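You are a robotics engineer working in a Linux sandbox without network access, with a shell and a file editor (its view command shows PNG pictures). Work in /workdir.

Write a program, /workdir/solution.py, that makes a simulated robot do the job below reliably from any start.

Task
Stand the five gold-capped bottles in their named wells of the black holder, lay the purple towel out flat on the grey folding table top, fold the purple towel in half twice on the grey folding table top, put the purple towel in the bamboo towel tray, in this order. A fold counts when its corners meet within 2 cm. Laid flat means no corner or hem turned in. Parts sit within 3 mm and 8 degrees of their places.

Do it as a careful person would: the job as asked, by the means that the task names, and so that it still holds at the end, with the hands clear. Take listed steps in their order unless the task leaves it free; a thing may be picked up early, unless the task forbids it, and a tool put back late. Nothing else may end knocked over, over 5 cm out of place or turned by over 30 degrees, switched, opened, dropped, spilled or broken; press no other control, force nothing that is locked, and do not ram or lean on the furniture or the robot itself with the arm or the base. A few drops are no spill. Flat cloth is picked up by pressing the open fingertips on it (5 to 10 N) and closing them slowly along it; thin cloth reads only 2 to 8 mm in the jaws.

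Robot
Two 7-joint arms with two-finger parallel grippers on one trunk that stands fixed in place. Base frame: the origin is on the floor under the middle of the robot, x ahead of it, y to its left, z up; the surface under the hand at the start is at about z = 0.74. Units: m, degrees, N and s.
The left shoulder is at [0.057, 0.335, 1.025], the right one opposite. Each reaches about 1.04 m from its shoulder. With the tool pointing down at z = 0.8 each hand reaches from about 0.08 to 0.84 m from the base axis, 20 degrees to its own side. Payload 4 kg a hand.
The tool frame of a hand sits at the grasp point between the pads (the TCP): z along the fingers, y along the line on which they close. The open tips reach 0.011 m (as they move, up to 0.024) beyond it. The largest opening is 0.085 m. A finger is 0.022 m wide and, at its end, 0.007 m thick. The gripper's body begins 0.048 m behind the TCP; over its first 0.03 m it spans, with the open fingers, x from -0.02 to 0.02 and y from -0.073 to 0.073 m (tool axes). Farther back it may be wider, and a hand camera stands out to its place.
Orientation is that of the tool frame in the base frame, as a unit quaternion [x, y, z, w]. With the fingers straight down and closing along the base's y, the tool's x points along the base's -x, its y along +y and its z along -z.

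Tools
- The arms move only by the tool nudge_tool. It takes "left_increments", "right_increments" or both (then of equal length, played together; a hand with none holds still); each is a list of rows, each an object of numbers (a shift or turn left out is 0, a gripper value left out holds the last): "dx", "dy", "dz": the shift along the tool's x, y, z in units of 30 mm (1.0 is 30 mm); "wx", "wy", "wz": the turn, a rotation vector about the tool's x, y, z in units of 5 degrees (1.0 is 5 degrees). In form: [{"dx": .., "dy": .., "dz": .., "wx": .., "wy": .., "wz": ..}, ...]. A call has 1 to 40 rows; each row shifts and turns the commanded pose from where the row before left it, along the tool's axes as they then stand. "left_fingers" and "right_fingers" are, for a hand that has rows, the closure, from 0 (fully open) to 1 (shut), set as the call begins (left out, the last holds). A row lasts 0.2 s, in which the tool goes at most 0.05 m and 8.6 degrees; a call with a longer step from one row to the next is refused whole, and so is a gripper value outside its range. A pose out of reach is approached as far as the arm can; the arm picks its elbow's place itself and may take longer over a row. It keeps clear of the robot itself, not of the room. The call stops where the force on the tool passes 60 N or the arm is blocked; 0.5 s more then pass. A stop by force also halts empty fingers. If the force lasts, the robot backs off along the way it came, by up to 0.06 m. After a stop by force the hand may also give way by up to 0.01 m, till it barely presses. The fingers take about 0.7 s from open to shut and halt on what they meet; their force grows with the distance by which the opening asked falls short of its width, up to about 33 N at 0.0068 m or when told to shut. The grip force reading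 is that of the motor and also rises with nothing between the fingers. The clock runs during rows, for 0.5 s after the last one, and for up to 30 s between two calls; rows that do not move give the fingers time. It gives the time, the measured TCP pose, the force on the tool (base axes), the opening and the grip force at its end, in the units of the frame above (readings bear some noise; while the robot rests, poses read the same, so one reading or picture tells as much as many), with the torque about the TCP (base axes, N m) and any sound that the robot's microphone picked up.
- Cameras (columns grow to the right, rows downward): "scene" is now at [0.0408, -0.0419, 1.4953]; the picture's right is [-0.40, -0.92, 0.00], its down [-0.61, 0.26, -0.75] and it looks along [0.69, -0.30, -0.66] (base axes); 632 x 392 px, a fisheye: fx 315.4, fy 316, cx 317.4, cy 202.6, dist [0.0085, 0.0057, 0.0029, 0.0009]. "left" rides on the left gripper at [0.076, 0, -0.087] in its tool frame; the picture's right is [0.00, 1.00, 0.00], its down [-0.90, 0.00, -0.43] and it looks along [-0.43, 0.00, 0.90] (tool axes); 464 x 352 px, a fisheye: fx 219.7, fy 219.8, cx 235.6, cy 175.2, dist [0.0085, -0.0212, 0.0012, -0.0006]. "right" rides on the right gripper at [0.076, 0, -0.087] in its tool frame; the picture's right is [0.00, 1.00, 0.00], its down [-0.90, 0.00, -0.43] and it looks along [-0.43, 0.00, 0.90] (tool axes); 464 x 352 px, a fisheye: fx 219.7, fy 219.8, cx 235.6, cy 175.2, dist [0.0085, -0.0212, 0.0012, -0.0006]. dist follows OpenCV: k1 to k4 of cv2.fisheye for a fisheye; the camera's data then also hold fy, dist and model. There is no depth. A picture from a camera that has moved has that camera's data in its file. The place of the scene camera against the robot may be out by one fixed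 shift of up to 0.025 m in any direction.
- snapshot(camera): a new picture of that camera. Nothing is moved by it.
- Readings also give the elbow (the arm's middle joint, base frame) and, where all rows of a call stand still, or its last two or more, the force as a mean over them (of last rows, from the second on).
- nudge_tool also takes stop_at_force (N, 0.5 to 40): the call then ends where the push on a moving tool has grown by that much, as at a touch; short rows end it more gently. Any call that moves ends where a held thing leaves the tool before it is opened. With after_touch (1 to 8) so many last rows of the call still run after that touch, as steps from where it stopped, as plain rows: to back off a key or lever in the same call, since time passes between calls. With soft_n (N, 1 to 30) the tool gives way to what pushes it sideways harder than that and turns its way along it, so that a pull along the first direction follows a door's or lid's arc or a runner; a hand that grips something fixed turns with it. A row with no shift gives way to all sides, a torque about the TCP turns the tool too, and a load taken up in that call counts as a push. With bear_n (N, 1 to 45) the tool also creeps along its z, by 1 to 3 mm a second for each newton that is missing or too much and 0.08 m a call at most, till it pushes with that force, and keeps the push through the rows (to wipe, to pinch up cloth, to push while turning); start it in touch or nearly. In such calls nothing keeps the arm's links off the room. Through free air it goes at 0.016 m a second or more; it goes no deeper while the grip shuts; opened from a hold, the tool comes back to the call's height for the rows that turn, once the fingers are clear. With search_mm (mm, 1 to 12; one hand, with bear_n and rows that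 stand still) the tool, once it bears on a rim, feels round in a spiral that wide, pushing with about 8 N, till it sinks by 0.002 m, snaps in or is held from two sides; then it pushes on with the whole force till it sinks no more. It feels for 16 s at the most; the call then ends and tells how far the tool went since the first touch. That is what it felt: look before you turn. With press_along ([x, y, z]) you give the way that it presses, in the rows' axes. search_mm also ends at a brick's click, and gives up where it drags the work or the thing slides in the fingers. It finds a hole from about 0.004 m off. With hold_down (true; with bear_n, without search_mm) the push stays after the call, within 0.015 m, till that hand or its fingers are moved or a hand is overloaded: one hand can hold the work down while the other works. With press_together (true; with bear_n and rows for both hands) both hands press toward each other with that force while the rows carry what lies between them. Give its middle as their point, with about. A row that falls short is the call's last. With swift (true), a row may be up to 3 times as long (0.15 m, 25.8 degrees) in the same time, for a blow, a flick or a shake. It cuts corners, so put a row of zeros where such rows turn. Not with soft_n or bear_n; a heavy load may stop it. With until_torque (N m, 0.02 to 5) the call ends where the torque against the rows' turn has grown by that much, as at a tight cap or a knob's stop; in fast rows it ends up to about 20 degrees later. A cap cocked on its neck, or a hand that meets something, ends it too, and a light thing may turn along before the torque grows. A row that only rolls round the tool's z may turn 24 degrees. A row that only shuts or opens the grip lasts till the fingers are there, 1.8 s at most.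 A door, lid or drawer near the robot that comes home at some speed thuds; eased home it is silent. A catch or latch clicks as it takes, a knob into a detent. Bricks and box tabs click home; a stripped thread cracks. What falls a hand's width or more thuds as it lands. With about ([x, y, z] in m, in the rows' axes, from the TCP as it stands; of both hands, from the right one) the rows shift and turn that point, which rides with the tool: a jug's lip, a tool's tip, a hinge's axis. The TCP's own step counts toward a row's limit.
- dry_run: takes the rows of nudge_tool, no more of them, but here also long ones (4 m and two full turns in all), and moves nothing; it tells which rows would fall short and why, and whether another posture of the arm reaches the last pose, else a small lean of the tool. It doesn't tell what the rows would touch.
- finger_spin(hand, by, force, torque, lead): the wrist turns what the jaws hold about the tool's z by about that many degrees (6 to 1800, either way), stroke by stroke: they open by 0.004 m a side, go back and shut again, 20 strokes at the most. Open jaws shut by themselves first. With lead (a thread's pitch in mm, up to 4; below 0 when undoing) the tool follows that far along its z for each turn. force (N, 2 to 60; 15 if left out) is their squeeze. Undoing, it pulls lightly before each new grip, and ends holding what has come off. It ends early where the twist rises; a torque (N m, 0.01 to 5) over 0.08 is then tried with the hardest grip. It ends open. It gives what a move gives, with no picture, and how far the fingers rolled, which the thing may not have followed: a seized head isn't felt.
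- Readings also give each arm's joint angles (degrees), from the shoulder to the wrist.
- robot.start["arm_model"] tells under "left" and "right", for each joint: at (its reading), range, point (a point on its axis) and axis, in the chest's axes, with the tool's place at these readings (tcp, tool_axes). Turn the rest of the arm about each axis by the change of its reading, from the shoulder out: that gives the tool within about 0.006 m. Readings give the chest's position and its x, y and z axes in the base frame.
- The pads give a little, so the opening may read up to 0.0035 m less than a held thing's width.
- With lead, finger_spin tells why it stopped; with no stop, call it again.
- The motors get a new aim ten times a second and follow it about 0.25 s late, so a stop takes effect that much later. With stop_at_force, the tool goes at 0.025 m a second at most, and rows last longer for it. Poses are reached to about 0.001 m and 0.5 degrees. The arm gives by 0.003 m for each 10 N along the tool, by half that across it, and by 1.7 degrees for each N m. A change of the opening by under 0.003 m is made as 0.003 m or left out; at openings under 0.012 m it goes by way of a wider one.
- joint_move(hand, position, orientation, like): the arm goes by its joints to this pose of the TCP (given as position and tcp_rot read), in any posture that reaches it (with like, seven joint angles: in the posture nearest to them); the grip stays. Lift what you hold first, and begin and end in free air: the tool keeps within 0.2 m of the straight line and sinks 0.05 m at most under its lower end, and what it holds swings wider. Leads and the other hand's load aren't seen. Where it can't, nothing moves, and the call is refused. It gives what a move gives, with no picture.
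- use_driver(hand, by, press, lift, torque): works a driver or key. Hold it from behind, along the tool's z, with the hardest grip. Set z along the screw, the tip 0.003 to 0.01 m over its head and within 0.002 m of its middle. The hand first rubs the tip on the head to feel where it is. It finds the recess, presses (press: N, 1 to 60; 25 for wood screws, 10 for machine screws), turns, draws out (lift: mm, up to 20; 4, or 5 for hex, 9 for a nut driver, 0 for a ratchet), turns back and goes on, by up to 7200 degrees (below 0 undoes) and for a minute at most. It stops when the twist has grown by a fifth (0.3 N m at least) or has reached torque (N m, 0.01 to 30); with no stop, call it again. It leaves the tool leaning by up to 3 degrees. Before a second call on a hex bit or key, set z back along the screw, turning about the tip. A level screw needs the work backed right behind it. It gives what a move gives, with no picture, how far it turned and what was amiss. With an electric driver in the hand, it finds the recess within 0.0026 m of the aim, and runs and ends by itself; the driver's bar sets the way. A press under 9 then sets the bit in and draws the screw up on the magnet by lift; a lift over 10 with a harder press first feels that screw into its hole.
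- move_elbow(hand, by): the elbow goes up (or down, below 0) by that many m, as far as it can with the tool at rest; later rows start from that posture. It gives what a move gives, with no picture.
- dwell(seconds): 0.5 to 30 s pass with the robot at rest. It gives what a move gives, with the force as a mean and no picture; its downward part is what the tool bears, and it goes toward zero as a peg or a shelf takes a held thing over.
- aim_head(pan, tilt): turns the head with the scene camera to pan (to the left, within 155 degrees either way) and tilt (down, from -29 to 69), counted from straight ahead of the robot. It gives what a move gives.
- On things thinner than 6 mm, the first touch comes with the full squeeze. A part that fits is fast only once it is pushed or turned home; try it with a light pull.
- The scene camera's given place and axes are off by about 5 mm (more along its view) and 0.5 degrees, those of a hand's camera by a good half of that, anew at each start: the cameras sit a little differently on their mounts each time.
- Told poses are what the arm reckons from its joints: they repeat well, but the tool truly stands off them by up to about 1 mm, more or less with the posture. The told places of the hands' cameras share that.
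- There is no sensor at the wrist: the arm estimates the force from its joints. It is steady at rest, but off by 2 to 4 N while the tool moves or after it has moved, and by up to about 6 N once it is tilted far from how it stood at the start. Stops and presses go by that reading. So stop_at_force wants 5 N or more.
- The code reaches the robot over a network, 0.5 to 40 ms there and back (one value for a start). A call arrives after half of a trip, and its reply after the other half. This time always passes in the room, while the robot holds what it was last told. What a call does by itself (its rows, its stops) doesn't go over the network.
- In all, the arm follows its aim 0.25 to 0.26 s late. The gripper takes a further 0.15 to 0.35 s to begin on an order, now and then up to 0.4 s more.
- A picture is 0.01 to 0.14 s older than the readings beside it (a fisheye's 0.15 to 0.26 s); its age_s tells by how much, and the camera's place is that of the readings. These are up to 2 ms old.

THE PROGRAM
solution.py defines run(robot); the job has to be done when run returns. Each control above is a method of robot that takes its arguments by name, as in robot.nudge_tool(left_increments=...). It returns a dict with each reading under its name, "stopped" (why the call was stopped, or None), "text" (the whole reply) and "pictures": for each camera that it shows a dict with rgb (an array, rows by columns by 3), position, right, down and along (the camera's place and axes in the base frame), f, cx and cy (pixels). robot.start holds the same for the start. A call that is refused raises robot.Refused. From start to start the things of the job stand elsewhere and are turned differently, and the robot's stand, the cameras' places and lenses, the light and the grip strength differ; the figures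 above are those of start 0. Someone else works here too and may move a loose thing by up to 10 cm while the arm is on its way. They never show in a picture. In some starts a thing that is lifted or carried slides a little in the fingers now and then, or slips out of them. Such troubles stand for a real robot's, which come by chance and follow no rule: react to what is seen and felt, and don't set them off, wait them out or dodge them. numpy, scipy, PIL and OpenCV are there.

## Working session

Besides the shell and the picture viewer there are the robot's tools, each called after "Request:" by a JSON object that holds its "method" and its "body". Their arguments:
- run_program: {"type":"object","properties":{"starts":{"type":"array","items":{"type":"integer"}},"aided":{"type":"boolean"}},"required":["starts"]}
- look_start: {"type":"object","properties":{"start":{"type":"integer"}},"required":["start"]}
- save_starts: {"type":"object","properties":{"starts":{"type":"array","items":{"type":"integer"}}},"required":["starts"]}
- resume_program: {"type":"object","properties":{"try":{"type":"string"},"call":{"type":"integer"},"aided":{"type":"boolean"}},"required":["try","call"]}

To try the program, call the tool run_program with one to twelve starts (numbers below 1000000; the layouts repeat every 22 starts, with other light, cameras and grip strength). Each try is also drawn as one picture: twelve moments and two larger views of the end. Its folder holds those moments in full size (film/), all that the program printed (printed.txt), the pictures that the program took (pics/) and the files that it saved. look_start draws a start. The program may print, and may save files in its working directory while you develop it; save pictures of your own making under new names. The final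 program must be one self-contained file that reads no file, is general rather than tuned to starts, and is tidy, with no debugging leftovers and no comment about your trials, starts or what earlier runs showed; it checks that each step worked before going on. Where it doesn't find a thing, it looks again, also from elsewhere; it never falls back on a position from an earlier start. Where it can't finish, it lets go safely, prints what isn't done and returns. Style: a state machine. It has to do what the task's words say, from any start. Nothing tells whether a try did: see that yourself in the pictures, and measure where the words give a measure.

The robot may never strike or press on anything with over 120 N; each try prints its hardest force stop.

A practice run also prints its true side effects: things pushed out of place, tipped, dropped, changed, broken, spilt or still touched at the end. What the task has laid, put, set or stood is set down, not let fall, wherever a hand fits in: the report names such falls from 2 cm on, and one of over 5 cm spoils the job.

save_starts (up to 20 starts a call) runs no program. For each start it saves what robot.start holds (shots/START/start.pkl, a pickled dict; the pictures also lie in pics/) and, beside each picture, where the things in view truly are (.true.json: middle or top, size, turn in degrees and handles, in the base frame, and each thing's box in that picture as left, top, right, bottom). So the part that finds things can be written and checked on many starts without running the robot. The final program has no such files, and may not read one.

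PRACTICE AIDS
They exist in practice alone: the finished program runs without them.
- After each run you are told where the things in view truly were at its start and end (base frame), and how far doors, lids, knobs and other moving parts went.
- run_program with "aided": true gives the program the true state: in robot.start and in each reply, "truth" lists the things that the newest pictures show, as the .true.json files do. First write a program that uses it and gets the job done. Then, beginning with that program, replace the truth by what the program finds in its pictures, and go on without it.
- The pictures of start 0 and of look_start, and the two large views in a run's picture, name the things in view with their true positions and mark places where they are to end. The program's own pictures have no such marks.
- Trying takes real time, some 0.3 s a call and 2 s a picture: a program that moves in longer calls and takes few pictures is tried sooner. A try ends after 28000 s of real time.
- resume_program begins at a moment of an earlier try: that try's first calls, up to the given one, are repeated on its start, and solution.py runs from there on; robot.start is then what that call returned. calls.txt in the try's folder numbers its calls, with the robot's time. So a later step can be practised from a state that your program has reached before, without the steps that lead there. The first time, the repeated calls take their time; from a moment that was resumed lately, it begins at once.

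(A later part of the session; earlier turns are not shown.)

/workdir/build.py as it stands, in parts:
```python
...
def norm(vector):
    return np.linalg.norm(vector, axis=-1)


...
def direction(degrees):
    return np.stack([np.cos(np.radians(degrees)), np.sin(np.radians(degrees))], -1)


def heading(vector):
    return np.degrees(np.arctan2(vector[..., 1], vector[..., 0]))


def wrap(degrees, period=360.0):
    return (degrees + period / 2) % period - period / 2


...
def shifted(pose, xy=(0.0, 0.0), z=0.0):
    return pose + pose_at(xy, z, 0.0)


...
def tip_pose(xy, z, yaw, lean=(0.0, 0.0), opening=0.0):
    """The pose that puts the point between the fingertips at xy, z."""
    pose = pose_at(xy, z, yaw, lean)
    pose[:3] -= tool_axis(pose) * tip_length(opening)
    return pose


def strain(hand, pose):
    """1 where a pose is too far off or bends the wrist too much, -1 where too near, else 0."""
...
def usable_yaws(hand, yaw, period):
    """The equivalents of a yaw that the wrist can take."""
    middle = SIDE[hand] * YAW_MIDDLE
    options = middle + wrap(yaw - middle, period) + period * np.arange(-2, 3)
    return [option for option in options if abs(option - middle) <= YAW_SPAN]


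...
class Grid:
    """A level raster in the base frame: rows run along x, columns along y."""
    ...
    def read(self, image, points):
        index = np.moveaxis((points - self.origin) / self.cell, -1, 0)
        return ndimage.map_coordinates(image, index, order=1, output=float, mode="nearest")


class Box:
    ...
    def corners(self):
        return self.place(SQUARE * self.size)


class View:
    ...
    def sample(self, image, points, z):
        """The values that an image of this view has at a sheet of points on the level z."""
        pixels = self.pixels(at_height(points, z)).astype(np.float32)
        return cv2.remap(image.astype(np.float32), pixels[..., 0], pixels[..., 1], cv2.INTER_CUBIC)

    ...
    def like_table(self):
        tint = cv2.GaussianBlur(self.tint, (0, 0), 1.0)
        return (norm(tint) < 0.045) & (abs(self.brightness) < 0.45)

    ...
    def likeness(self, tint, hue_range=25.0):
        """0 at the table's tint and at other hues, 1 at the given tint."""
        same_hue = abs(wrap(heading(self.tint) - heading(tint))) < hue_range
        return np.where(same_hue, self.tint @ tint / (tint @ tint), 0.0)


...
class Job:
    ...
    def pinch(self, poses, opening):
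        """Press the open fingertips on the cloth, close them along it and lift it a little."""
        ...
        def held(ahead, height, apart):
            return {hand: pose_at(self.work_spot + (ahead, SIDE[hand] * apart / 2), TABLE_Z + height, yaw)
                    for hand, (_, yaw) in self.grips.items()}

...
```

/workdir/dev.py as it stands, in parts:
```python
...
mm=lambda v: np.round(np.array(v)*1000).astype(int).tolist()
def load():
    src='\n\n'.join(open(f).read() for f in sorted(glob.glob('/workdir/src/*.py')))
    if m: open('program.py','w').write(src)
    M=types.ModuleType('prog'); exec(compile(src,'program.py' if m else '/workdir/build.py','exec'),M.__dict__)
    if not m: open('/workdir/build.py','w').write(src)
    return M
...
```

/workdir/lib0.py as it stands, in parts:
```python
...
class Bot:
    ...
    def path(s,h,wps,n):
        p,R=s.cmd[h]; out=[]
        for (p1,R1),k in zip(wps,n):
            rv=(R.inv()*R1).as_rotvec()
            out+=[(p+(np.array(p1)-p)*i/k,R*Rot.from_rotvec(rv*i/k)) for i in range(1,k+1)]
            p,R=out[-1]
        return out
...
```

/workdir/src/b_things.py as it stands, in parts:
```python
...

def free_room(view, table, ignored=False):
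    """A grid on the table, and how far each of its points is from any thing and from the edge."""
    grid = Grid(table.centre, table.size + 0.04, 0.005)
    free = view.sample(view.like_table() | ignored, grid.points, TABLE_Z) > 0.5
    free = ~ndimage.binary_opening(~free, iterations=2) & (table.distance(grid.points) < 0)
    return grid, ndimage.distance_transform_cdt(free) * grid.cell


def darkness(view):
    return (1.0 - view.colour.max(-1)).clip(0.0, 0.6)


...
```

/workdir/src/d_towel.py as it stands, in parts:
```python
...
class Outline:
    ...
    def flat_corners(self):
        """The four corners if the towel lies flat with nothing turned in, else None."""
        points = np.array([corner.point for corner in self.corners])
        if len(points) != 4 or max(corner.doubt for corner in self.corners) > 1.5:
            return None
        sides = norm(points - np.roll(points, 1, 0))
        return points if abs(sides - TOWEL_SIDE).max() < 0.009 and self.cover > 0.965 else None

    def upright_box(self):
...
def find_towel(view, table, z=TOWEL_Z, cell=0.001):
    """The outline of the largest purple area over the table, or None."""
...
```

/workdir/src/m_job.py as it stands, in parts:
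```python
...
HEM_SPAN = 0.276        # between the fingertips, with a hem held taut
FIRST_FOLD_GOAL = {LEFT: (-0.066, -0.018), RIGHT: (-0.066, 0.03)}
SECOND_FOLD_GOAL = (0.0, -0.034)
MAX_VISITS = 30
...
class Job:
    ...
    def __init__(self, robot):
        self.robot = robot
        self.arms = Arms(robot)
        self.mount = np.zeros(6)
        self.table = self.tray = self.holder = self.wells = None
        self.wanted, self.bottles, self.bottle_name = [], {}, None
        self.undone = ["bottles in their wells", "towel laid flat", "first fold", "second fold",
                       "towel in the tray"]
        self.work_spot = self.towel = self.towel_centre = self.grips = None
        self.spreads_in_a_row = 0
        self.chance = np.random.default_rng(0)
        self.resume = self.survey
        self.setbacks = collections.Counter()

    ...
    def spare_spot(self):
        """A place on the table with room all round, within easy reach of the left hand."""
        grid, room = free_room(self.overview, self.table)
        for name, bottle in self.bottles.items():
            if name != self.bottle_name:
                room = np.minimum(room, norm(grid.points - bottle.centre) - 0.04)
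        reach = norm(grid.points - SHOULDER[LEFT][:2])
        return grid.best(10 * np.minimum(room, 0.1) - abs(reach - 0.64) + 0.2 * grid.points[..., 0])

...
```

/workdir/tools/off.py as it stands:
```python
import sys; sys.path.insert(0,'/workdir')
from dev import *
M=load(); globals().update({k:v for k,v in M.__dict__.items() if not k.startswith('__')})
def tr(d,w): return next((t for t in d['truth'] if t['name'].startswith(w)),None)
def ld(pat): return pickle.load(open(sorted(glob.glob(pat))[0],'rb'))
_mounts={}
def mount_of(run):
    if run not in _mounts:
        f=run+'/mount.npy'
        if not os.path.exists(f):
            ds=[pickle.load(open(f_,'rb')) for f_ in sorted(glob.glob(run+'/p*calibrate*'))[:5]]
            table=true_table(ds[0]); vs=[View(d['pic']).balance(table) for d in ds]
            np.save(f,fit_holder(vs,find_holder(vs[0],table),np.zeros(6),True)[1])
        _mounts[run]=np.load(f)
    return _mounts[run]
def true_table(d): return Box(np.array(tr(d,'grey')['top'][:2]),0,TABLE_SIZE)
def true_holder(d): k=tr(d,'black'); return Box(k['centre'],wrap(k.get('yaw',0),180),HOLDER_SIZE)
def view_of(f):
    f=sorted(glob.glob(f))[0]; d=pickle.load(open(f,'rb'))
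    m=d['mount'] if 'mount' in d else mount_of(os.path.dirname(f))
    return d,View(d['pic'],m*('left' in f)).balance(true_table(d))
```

```bash
cd /workdir; sed -n '20,70p' runs/026_start235/log.txt | cut -c1-230
```

```text
      [29] l [-126, 138, 88] y45 l[0, 0] w40.3 F[0, 0, -1] r [-127, -139, 91] y135 l[0, 0] w39.7 F[0, 2, 0] [[164, 161, 3], [152, -148, 14], [-154, -157, 3], [-148, 153, 3]]
[29 t=65 real=180] > look_at_towel 
[32]     towel [[164, 161, 3], [152, -148, 14], [-154, -157, 3], [-148, 153, 3]] top 0.754 open 0.98
    seen cover 0.987 box [5, 0] [320, 323] 0.0 corners [[[-155, -160], 1.4], [[156, -150], 0.7], [[165, 162], 0.6], [[-150, 156], 1.1]]
[32 t=73 real=192] > fold_once 
      [33] l [-141, 143, 41] y45 l[1, -5] w42.0 F[3, 1, 1] r [-145, -149, 40] y-45 l[3, 3] w42.3 F[0, 1, 0] [[164, 161, 3], [152, -148, 14], [-154, -157, 3], [-148, 153, 3]]
      [34] l [-140, 144, 9] y45 l[1, -5] w42.0 F[0, 1, 1] r [-144, -149, 8] y-45 l[3, 3] w42.3 F[-1, 1, 1] [[164, 161, 3], [152, -148, 14], [-154, -157, 3], [-148, 153, 3]]
      [35] l [-140, 143, 1] y45 l[1, -5] w42.0 F[2, 1, 1] r [-144, -149, 2] y-45 l[3, 3] w42.3 F[0, 0, 2] [[164, 161, 3], [152, -148, 14], [-154, -157, 3], [-148, 152, 3]]
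      [36] l [-140, 140, 3] y45 l[1, -6] w4.1 F[1, -1, 7] r [-142, -146, 3] y-45 l[3, 3] w4.9 F[2, 6, 7] [[152, 161, 3], [147, -151, 14], [-146, -145, 2], [-140, 140, 4]]
      [37] l [-141, 140, 10] y45 l[1, -6] w4.1 F[0, -4, 0] r [-144, -147, 12] y-45 l[3, 3] w4.3 F[1, 6, 0] [[151, 160, 3], [143, -153, 14], [-147, -145, 11], [-141, 140, 11]]
      [38] l [101, 147, 20] y135 l[2, -2] w3.5 F[-1, 1, 1] r [90, -122, 20] y-135 l[0, 0] w3.5 F[0, 0, 1] [[147, 158, 3], [136, -154, 14], [94, -117, 20], [101, 145, 22]]
      [39] l [101, 147, 20] y135 l[2, -2] w39.7 F[-1, 1, 1] r [90, -122, 20] y-135 l[0, 0] w39.7 F[1, -1, 1] [[147, 158, 3], [136, -154, 14], [108, -127, 24], [113, 152, 40]]
      [40] l [131, 162, 60] y135 l[4, -3] w39.7 F[-1, 0, 0] r [121, -137, 60] y-135 l[0, 0] w39.7 F[0, 2, 0] [[147, 158, 3], [136, -154, 14], [127, -137, 21], [129, 167, 19]]
[40 t=97 real=269] > check_first_fold 
[43]     towel [[147, 158, 3], [136, -154, 14], [127, -137, 21], [129, 167, 19]] top 0.767 open 0.51
    seen cover 0.507 box [66, 3] [160, 337] -0.4 corners [[[-9, -168], 2.5], [[138, -154], 0.6], [[147, 151], 4.4], [[123, 172], 4.8], [[-14, 167], 1.5]]
[43 t=103 real=281] > fold_twice 
      [44] l [-165, 572, 254] y140 l[0, 0] w84.7 F[1, 0, 1] [[147, 158, 3], [136, -154, 14], [127, -137, 21], [129, 167, 19]]
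      [45] r [64, -141, 43] y180 l[0, 10] w31.6 F[-1, 1, 0] [[147, 158, 3], [136, -154, 14], [127, -137, 21], [129, 167, 19]]
      [46] r [65, -142, 10] y180 l[0, 10] w31.6 F[0, 1, 2] [[147, 158, 3], [136, -154, 14], [127, -137, 21], [129, 167, 19]]
      [47] r [65, -141, 4] y179 l[0, 10] w31.6 F[-1, 1, 4] [[147, 158, 3], [136, -154, 14], [127, -138, 21], [129, 167, 19]]
      [48] r [67, -139, 7] y-180 l[0, 10] w11.9 F[0, 2, 8] [[146, 149, 3], [135, -159, 13], [130, -147, 12], [127, 156, 19]]
      [49] r [65, -141, 15] y180 l[0, 10] w11.9 F[0, 0, 0] [[147, 145, 3], [129, -167, 15], [127, -154, 14], [128, 152, 19]]
      [50] r [67, 132, 35] y180 l[0, 0] w11.9 F[0, 2, 1] [[147, 145, 3], [129, 112, 44], [132, 162, 36], [130, 154, 16]]
      [51] r [67, 132, 35] y180 l[0, 0] w24.9 F[0, 2, 1] [[147, 145, 3], [134, 116, 46], [131, 168, 30], [129, 154, 15]]
      [52] r [67, 182, 49] y180 l[0, 0] w24.9 F[-1, 2, 1] [[147, 145, 3], [137, 164, 18], [134, 170, 8], [131, 155, 9]]
[52 t=126 real=356] > check_second_fold 
[55]     towel [[147, 145, 3], [137, 164, 18], [134, 170, 8], [131, 155, 9]] top 0.771 open 0.27
    seen cover 0.277 box [64, 89] [165, 178] 1.1 corners [[[-16, 6], 1.3], [[149, 1], 1.6], [[138, 171], 2.8], [[-19, 175], 0.5]]
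[55 t=134 real=371] > stow 
      [56] l [-150, 324, 242] y180 l[6, 0] w84.7 F[-1, 0, 0] [[147, 145, 3], [137, 164, 18], [134, 170, 8], [131, 155, 9]]
      [58] l [130, 153, 41] y136 l[1, -12] w69.9 F[0, 1, 1] [[147, 145, 3], [137, 164, 18], [134, 170, 8], [131, 155, 9]]
      [59] l [127, 153, 5] y136 l[1, -12] w69.9 F[0, 1, 2] [[147, 145, 3], [137, 164, 18], [133, 171, 9], [131, 155, 9]]
      [60] l [127, 152, 1] y136 l[1, -12] w69.9 F[-1, 3, 4] [[147, 145, 3], [135, 163, 20], [133, 170, 10], [130, 155, 10]]
      [61] l [127, 149, 11] y136 l[1, -12] w6.4 F[-2, -1, 7] [[163, 159, 3], [129, 154, 34], [124, 156, 18], [130, 149, 16]]
      [62] l [127, 153, 16] y136 l[1, -12] w6.4 F[-1, -1, 2] [[166, 163, 3], [129, 157, 39], [124, 160, 23], [130, 153, 21]]
      [63] l [-166, 243, 250] y135 l[0, 0] w6.1 F[0, 0, 0] [[-38, 256, 11], [-164, 243, 273], [-169, 249, 258], [-163, 242, 255]]
      [64] l [-44, 366, 25] y135 l[0, 0] w6.1 F[0, 0, 1] [[6, 272, 8], [-42, 365, 49], [-48, 371, 34], [-41, 365, 31]]
      [65] l [-44, 366, 25] y135 l[0, 0] w49.9 F[-2, 0, 1] [[6, 272, 8], [-26, 378, 56], [-34, 386, 39], [-23, 380, 10]]
      [66] l [-37, 373, 86] y135 l[0, 0] w49.9 F[0, 0, 0] [[6, 272, 8], [-7, 389, 15], [-14, 397, 9], [-23, 380, 8]]
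[66 t=164 real=497] > check_tray 
[68]     towel [[6, 272, 8], [-7, 389, 15], [-14, 397, 9], [-23, 380, 8]] top 0.779 open 0.33
    seen cover 0.319 box [-91, 305] [196, 216] -14.6 corners [[[-203, 263], 2.0], [[-60, 183], 1.3], [[2, 272], 1.0], [[-5, 391], 2.5], [[-160, 426], 1.4]]
[68 t=167 real=501] > finish 
PRINT Not done: bottles in their wells
```

```bash
cd /workdir; grep -B2 -h 'caught no cloth\|left the tool;' runs/026_start{220,224,228,239,241}/log.txt | grep -v PRINT | cut -c1-215 | head -60; python - <<'E'
import pickle,glob
d=pickle.load(open(glob.glob('/workdir/runs/026_start235/p055*')[0],'rb'))
print([t for t in d['truth'] if t['name'].startswith(('purple','bamboo'))])
E
```

```text
      [36] l [12, 186, 11] y149 l[-2, -4] w20.8 F[-1, -1, 7] r [113, -78, 3] y-113 l[-3, 2] w4.1 F[-3, 2, 8] [[114, -80, 8], [-47, -166, 3], [57, 61, 2], [16, 187, 10]]
      [37] l [12, 188, 18] y149 l[-2, -3] w0.0 F[0, 0, 0] r [112, -80, 10] y-113 l[-4, 2] w3.5 F[-1, 0, 2] [[114, -81, 15], [-47, -166, 3], [57, 60, 3], [30, 193, 4]]
[37] STOP stopped in row 4 (left hand): the held thing left the tool; the commanded pose is now the measured one []
--
      [94] r [11, 190, 11] y-169 l[1, -4] w26.5 F[-2, -2, 8] [[27, -37, 17], [-97, -166, 8], [80, -20, 3], [17, 186, 10]]
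      [95] r [11, 188, 22] y-169 l[1, -4] w3.2 F[-2, 0, 1] [[27, -37, 17], [-97, -166, 8], [80, -19, 3], [15, 189, 11]]
[95] STOP stopped in row 4 (right hand): the held thing left the tool; the commanded pose is now the measured one []
--
      [108] r [13, 178, 14] y-31 l[-2, -3] w24.0 F[0, -1, 8] [[27, -37, 17], [-97, -166, 8], [80, -19, 3], [14, 178, 10]]
      [109] r [12, 178, 22] y-31 l[-2, -3] w1.1 F[-1, 1, 0] [[27, -37, 17], [-97, -166, 8], [80, -19, 3], [19, 183, 9]]
--
      [120] r [11, 181, 15] y163 l[-1, -4] w21.9 F[-4, -3, 9] [[27, -37, 17], [-97, -166, 8], [80, -19, 3], [14, 179, 10]]
      [121] r [10, 182, 22] y163 l[-1, -4] w0.0 F[0, -1, -1] [[27, -37, 17], [-97, -166, 8], [80, -19, 3], [17, 188, 3]]
[121] STOP stopped in row 4 (right hand): the held thing left the tool; the commanded pose is now the measured one []
--
      [132] r [5, 182, 9] y150 l[-2, -3] w0.0 F[-1, -2, 1] [[27, -35, 17], [-97, -165, 8], [80, -18, 3], [16, 184, 2]]
      [133] r [4, 182, 21] y150 l[-2, -3] w0.0 F[0, 0, -1] [[27, -36, 17], [-97, -165, 8], [80, -18, 3], [17, 190, 3]]
[133] STOP stopped in row 4 (right hand): the held thing left the tool; the commanded pose is now the measured one []
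--
      [51] l [51, 194, 10] y140 l[-3, -3] w23.6 F[0, -2, 5] r [113, -67, 3] y-123 l[-3, 2] w4.0 F[-3, 2, 7] [[114, -68, 7], [-155, -145, 19], [-61, 111, 10], [52, 190, 2]]
      [52] l [51, 195, 22] y140 l[-3, -3] w0.0 F[-2, -1, 6] r [112, -69, 11] y-123 l[-3, 2] w3.6 F[0, 1, 0] [[113, -70, 15], [-155, -145, 19], [-61, 111, 10], [68, 198, 3]]
--
      [66] l [56, 181, 22] y148 l[-2, -4] w0.0 F[0, -4, 8] r [128, -77, 3] y-121 l[-3, 2] w4.0 F[-1, 2, 6] [[129, -78, 6], [-136, -158, 19], [-47, 98, 10], [78, 186, 3]]
      [67] l [56, 184, 28] y148 l[-2, -4] w0.0 F[1, 0, 1] r [126, -78, 10] y-121 l[-3, 2] w4.0 F[0, 1, 1] [[128, -79, 13], [-136, -158, 19], [-47, 98, 10], [78, 188, 3]]
--
      [22] r [48, 225, 22] y-100 l[4, 0] w0.0 F[-2, 1, 6] [[284, 296, 4], [203, 211, 3], [254, 122, 3], [51, 221, 3]]
      [23] r [49, 223, 30] y-100 l[4, 0] w0.0 F[2, -1, 0] [[284, 296, 4], [203, 211, 3], [254, 122, 3], [51, 221, 3]]
--
      [92] l [-5, 191, 22] y156 l[-2, -4] w0.0 F[0, -2, 7] r [110, -33, 3] y-114 l[-3, 2] w2.9 F[1, 0, 7] [[109, -38, 23], [-24, 191, 3], [-21, 113, 10], [-138, -161, 23]]
      [93] l [-5, 195, 29] y156 l[-2, -4] w0.0 F[0, 0, 1] r [109, -34, 9] y-114 l[-4, 2] w2.9 F[2, 0, -2] [[109, -38, 30], [-24, 191, 3], [-22, 113, 10], [-138, -161, 23]]
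--
      [35] l [3, 179, 6] y-180 l[0, -4] w30.4 F[1, 1, 6] r [88, -94, 6] y-112 l[-4, 2] w5.2 F[0, 3, 7] [[47, -98, 23], [-27, -174, 10], [52, -110, 21], [6, 173, 35]]
      [36] l [2, 180, 13] y-180 l[0, -4] w30.4 F[1, -2, -2] r [87, -97, 14] y-112 l[-4, 2] w5.2 F[0, 2, 1] [[46, -99, 18], [-28, -174, 10], [64, -106, 37], [6, 173, 42]]
--
      [35] l [-11, 191, 22] y24 l[2, -4] w0.0 F[1, 0, 7] r [-88, -87, 3] y123 l[4, 2] w4.4 F[1, 1, 6] [[-83, 22, 3], [69, -187, 3], [-104, -69, 5], [-18, 187, 3]]
      [36] l [-11, 191, 30] y24 l[2, -4] w0.0 F[0, -1, 1] r [-91, -87, 11] y123 l[3, 2] w4.4 F[-3, 1, 1] [[-83, 22, 3], [69, -187, 3], [-107, -70, 14], [-18, 187, 3]]
--
      [50] l [-10, 170, 23] y25 l[7, -1] w0.0 F[0, 0, 7] r [-117, -83, 3] y110 l[4, 1] w3.9 F[-2, -1, 6] [[-96, 16, 3], [57, -195, 3], [-119, -82, 6], [-12, 161, 9]]
      [51] l [-10, 171, 30] y25 l[7, -1] w0.0 F[0, 0, 0] r [-119, -82, 12] y110 l[4, 1] w3.9 F[-3, -1, 1] [[-96, 16, 3], [55, -195, 3], [-121, -82, 16], [-13, 161, 12]]
--
      [80] r [-137, 143, 10] y-138 l[3, -3] w0.5 F[0, 0, 5] [[45, 208, 7], [143, -83, 10], [-163, -146, 3], [-150, 157, 3]]
      [81] r [-138, 143, 20] y-138 l[3, -3] w0.5 F[-2, 0, 2] [[45, 208, 7], [143, -83, 10], [-163, -146, 3], [-151, 157, 3]]
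[{'name': 'purple towel', 'centre': [0.587, -0.161, 0.753], 'corners': [[0.512, -0.077, 0.771], [0.508, -0.24, 0.745], [0.667, -0.24, 0.753], [0.657, -0.076, 0.748]], 'top_z': 0.771, 'own_corners': [[0.67, -0.101, 0.743], [0.66, -0.082, 0.758], [0.657, -0.076, 0.748], [0.654, -0.091, 0.749]], 'lies_open': 0.27}, {'name': 'bamboo towel tray', 'centre': [0.43, 0.07, 0.751], 'size': [0.235, 0.235, 0.022], 'yaw': -90.0, 'tilt': 0, 'foot_top_z': [0.74, 0.762]}]
```

```bash
cd /workdir
cat > src/e_plans.py <<'E'
# ---------------------------------------------------------------------------------------------
# Planning the pinches
# ---------------------------------------------------------------------------------------------

Pinch = collections.namedtuple("Pinch", "opening inset tilt thickness")
LOOSE_PINCH = Pinch(0.052, 0.02, 4.0, 0.004)
CORNER_PINCH = Pinch(0.042, 0.015, 4.0, 0.004)
EDGE_PINCH = Pinch(0.032, 0.012, 10.0, 0.01)
STACK_PINCH = Pinch(0.07, 0.03, 8.0, 0.014)
SIDE_LEANS = sorted(range(-33, 34, 3), key=abs)


class Grip:
    """A pinch astride the towel's rim, the outer finger on the table and a little lower.

    The inner finger stays where it presses on the cloth, so the closed tips stand at held.
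    """

    def __init__(self, pinch, point, inward, yaw, side_lean):
        self.pinch, self.point, self.inward, self.yaw = pinch, point, inward, yaw
        self.travel = (pinch.opening - pinch.thickness) / 2 * direction(inward)
        middle = point + pinch.inset * direction(inward)
        self.held = middle + self.travel
        self.outer_finger = middle - (pinch.opening / 2 + 0.004) * direction(inward)
        self.side_lean = side_lean
        rise = np.sin(np.radians([abs(side_lean), pinch.tilt])) @ (0.011, pinch.opening / 2 + 0.004)
        self.pose = self.carrying(middle, TABLE_Z + rise, yaw, pinch.tilt, pinch.opening)

    def carrying(self, xy, z, yaw, tilt=0.0, opening=0.0):
        """The pose that has the pinched cloth at xy, z, with the same lean to the side."""
        lean = self.side_lean * direction(yaw) + tilt * direction(self.inward + yaw - self.yaw)
        aside = 0.008 * np.tanh(self.side_lean / 10) * direction(yaw)
        return tip_pose(xy + aside, z, yaw, lean, opening)

    def fits(self, hand):
        return not (strain(hand, self.pose) or strain(hand, shifted(self.pose, self.travel)))


def corner_grips(hand, corner, clearance):
    """The ways to pinch a corner with the fingers clear of other things, each with its cost."""
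    for skew in (0, -14, 14, -28, 28, -50, 50):
        inward = corner.inward + skew
        for yaw in usable_yaws(hand, inward + 90, 180):
            grips = (Grip(LOOSE_PINCH, corner.point, inward, yaw, lean) for lean in SIDE_LEANS)
            grip = next((grip for grip in grips if grip.fits(hand)), None)
            if grip and clearance(np.array([grip.outer_finger, grip.held])).min() > 0.022:
                yield (grip.side_lean / 28) ** 2 + (skew / 20) ** 2, grip


def hem_grips(corners, clearance):
    """The best grip of each hand on the ends of a hem, and its yaw once the hem is held square."""
    swing = wrap(90 - heading(corners[LEFT].point - corners[RIGHT].point))
    total, grips = (swing / 90) ** 2, {}
    for hand, corner in corners.items():
        options = []
        for cost, grip in corner_grips(hand, corner, clearance):
            slant = SIDE[hand] * wrap(grip.inward + swing)
            square = -45 if abs(slant) < 90 else -45 + 180 * np.sign(slant)
            yaw = grip.yaw + swing + SIDE[hand] * (square - slant)
            if abs(yaw - SIDE[hand] * YAW_MIDDLE) <= YAW_SPAN:
                options.append((cost, len(options), grip, yaw))
        if not options or abs(swing) > 115:
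            return np.inf, None
        cost, _, *grips[hand] = min(options)
        total += cost
    return total, grips


def plan_fold(hand, pinch, point, inward, goal, goal_height, turn):
    """The grip and the arc of a fold, leaned to the side as far as the arm needs all the way."""
    phases = np.linspace(0, np.pi, 9)[1:]
    yaws = [yaw for yaw in usable_yaws(hand, inward + 90, 180)
            if abs(yaw + turn - SIDE[hand] * YAW_MIDDLE) <= YAW_SPAN]
    for lean, yaw in itertools.product(SIDE_LEANS, sorted(yaws, key=abs, reverse=True)):
        grip, arc = Grip(pinch, point, inward, yaw, lean), []
        for phase, part in zip(phases, (1 - np.cos(phases)) / 2):
            height = 0.01 + (goal_height - 0.01) * part + 0.11 * np.sin(phase)
            arc.append(grip.carrying(grip.held + (goal - grip.held) * part, TABLE_Z + height,
                                     yaw + turn * part, pinch.tilt * (1 - part)))
        if grip.fits(hand) and not any(strain(hand, pose) for pose in arc):
            return grip, arc
    return None
E
python - <<'E'
import re
p='/workdir/src/b_things.py'; s=open(p).read()
old=s[s.index('def free_room'):s.index('def darkness')]
new='''def free_room(view, table):
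    """A grid on the table, and how far each of its points is from any thing but the towel."""
    grid = Grid(table.centre, table.size + 0.04, 0.005)
    towel = ndimage.binary_dilation(view.likeness(PURPLE, 32) > 0.3, iterations=4)
    taken = view.sample(view.like_table() | towel, grid.points, TABLE_Z) < 0.5
    taken = ndimage.binary_opening(taken & (table.distance(grid.points) < -0.03), iterations=2)
    return grid, ndimage.distance_transform_cdt(~taken) * grid.cell


'''
s=s.replace(old,new); open(p,'w').write(s)
p='/workdir/src/m_job.py'; s=open(p).read()
s=s.replace('''        grid, room = free_room(self.overview, self.table)
''','''        grid, room = free_room(self.overview, self.table)
        towel = find_towel(self.overview, self.table, cell=0.003)
        for distance in (-self.table.distance(grid.points), towel.box.distance(grid.points) if towel else 1):
            room = np.minimum(room, distance)
''')
s=s.replace('''FIRST_FOLD_GOAL = {LEFT: (-0.066, -0.018), RIGHT: (-0.066, 0.03)}
SECOND_FOLD_GOAL = (0.0, -0.034)''','''FIRST_FOLD_GOAL = {LEFT: (-0.036, -0.013), RIGHT: (-0.036, 0.033)}
SECOND_FOLD_GOAL = (0.0, -0.031)''')
s=s.replace("self.spreads_in_a_row = 0\n","self.idle_spreads, self.last_cover = 0, None\n")
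open(p,'w').write(s)
p='/workdir/src/d_towel.py'; s=open(p).read()
s=s.replace('''        points = np.array([corner.point for corner in self.corners])
        if len(points) != 4 or max(corner.doubt for corner in self.corners) > 1.5:
            return None
        sides = norm(points - np.roll(points, 1, 0))
        return points if abs(sides - TOWEL_SIDE).max() < 0.009 and self.cover > 0.965 else None
''','''        points = np.array([corner.point for corner in self.corners])
        if len(points) != 4 or max(corner.doubt for corner in self.corners) > 2.0:
            return None
        sides = norm(points - np.roll(points, 1, 0))
        return points if abs(sides - TOWEL_SIDE).max() < 0.01 and self.cover > 0.97 else None
''')
open(p,'w').write(s)
E
python - <<'E'
import sys; sys.path.insert(0,'/workdir/tools')
from off import *
for f in sorted(glob.glob('/workdir/runs/026*/p*look_at_towel*')):
    d,v=view_of(f); o=find_towel(v,true_table(d)); t=tr(d,'purple')
    if o and o.cover>.93 :
        P=np.array([c.point for c in o.corners]); T=np.array(t['own_corners'])
        print(f[-38:-22],round(o.cover,3),t['lies_open'],[round(float(c.doubt),1) for c in o.corners],mm(norm(P-np.roll(P,1,0))),'true',mm(norm((T-np.roll(T,1,0))[:,:2])),mm(T[:,2]-.74),'err',[mm(p-T[np.argmin(norm(T[:,:2]-p)),:2]) for p in P])
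E
```

```text
6_start220/p061_ 0.982 0.98 [1.2, 1.1, 0.4, 1.3] [318, 303, 317, 315] true [309, 301, 315, 313] [11, 3, 3, 13] err [[-1, -4], [1, -2], [0, 0], [-3, 5]]
6_start220/p076_ 0.985 0.99 [1.5, 1.4, 0.7, 1.4] [314, 308, 317, 298] true [315, 303, 304, 297] [3, 18, 7, 3] err [[-5, -8], [1, -2], [-1, 0], [-1, 1]]
6_start221/p118_ 1.003 1.0 [0.9, 1.2, 1.0, 0.9] [316, 313, 317, 315] true [309, 316, 315, 309] [3, 3, 3, 10] err [[-2, -4], [2, -1], [1, 1], [1, 2]]
6_start222/p133_ 0.948 0.94 [1.1, 0.8, 1.1, 2.5] [297, 308, 315, 288] true [305, 312, 278, 283] [3, 4, 41, 8] err [[-3, 2], [0, -1], [0, 2], [-10, 16]]
6_start226/p079_ 0.976 0.96 [1.1, 0.7, 0.7, 0.4] [314, 310, 305, 308] true [302, 308, 307, 305] [3, 10, 14, 9] err [[-1, -4], [1, -2], [2, 1], [-1, 3]]
6_start226/p107_ 0.975 0.96 [1.4, 0.8, 1.2, 0.6] [306, 313, 308, 302] true [307, 311, 302, 296] [3, 10, 18, 8] err [[-1, -4], [1, -1], [0, 0], [-6, 1]]
6_start226/p122_ 0.976 0.96 [1.3, 1.0, 1.2, 0.5] [314, 314, 302, 298] true [300, 311, 308, 295] [3, 10, 15, 8] err [[-2, -4], [1, -1], [0, 1], [-3, 2]]
6_start226/p137_ 0.973 0.97 [1.3, 0.8, 1.0, 0.6] [313, 311, 301, 300] true [300, 309, 306, 297] [3, 10, 19, 8] err [[-1, -3], [1, -1], [2, 0], [-1, 5]]
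6_start231/p118_ 0.972 0.96 [0.7, 0.7, 1.5, 1.8] [315, 310, 309, 305] true [293, 292, 309, 308] [40, 3, 5, 9] err [[-1, 0], [1, 1], [12, 17], [-2, 6]]
6_start231/p133_ 0.97 0.95 [1.5, 0.8, 0.9, 1.1] [310, 316, 310, 301] true [306, 298, 308, 314] [4, 12, 4, 3] err [[-3, 0], [-2, 1], [1, 3], [-1, 4]]
6_start233/p060_ 1.003 1.0 [1.2, 0.6, 0.4, 0.6] [312, 313, 316, 316] true [316, 309, 308, 316] [7, 6, 3, 4] err [[-4, -1], [1, 0], [1, 1], [1, 2]]
6_start235/p032_ 0.987 0.98 [1.4, 0.7, 0.6, 1.2] [316, 311, 312, 314] true [312, 309, 306, 310] [3, 14, 3, 3] err [[-1, -3], [4, -2], [0, 1], [-2, 3]]
6_start239/p075_ 0.987 0.98 [1.1, 0.6, 0.9, 0.6] [314, 314, 315, 312] true [308, 306, 308, 312] [9, 19, 3, 10] err [[-7, -7], [-1, 0], [2, 3], [-2, 1]]
6_start239/p118_ 1.004 1.0 [1.4, 0.5, 0.9, 1.7] [312, 315, 319, 312] true [308, 300, 309, 317] [18, 19, 3, 3] err [[-7, -5], [-2, 1], [-1, 3], [-5, 6]]
6_start239/p133_ 0.991 0.99 [1.0, 0.9, 1.1, 1.4] [310, 313, 317, 305] true [301, 315, 307, 300] [3, 3, 16, 17] err [[-4, -5], [1, 1], [0, 2], [-5, 5]]
6_start241/p102_ 0.951 0.96 [1.0, 0.7, 0.9, 3.1] [305, 319, 319, 298] true [297, 300, 315, 315] [3, 12, 7, 10] err [[-2, -6], [1, -2], [2, 2], [1, 0]]
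6_start241/p117_ 0.967 0.96 [1.5, 0.6, 0.6, 1.6] [316, 314, 320, 294] true [292, 318, 312, 307] [3, 3, 4, 8] err [[0, -4], [1, -2], [1, -1], [0, 5]]
6_start241/p132_ 1.009 1.0 [1.6, 0.7, 0.9, 1.9] [311, 315, 318, 316] true [312, 297, 307, 315] [14, 20, 4, 3] err [[-7, -12], [1, -1], [1, 2], [-2, 2]]
```

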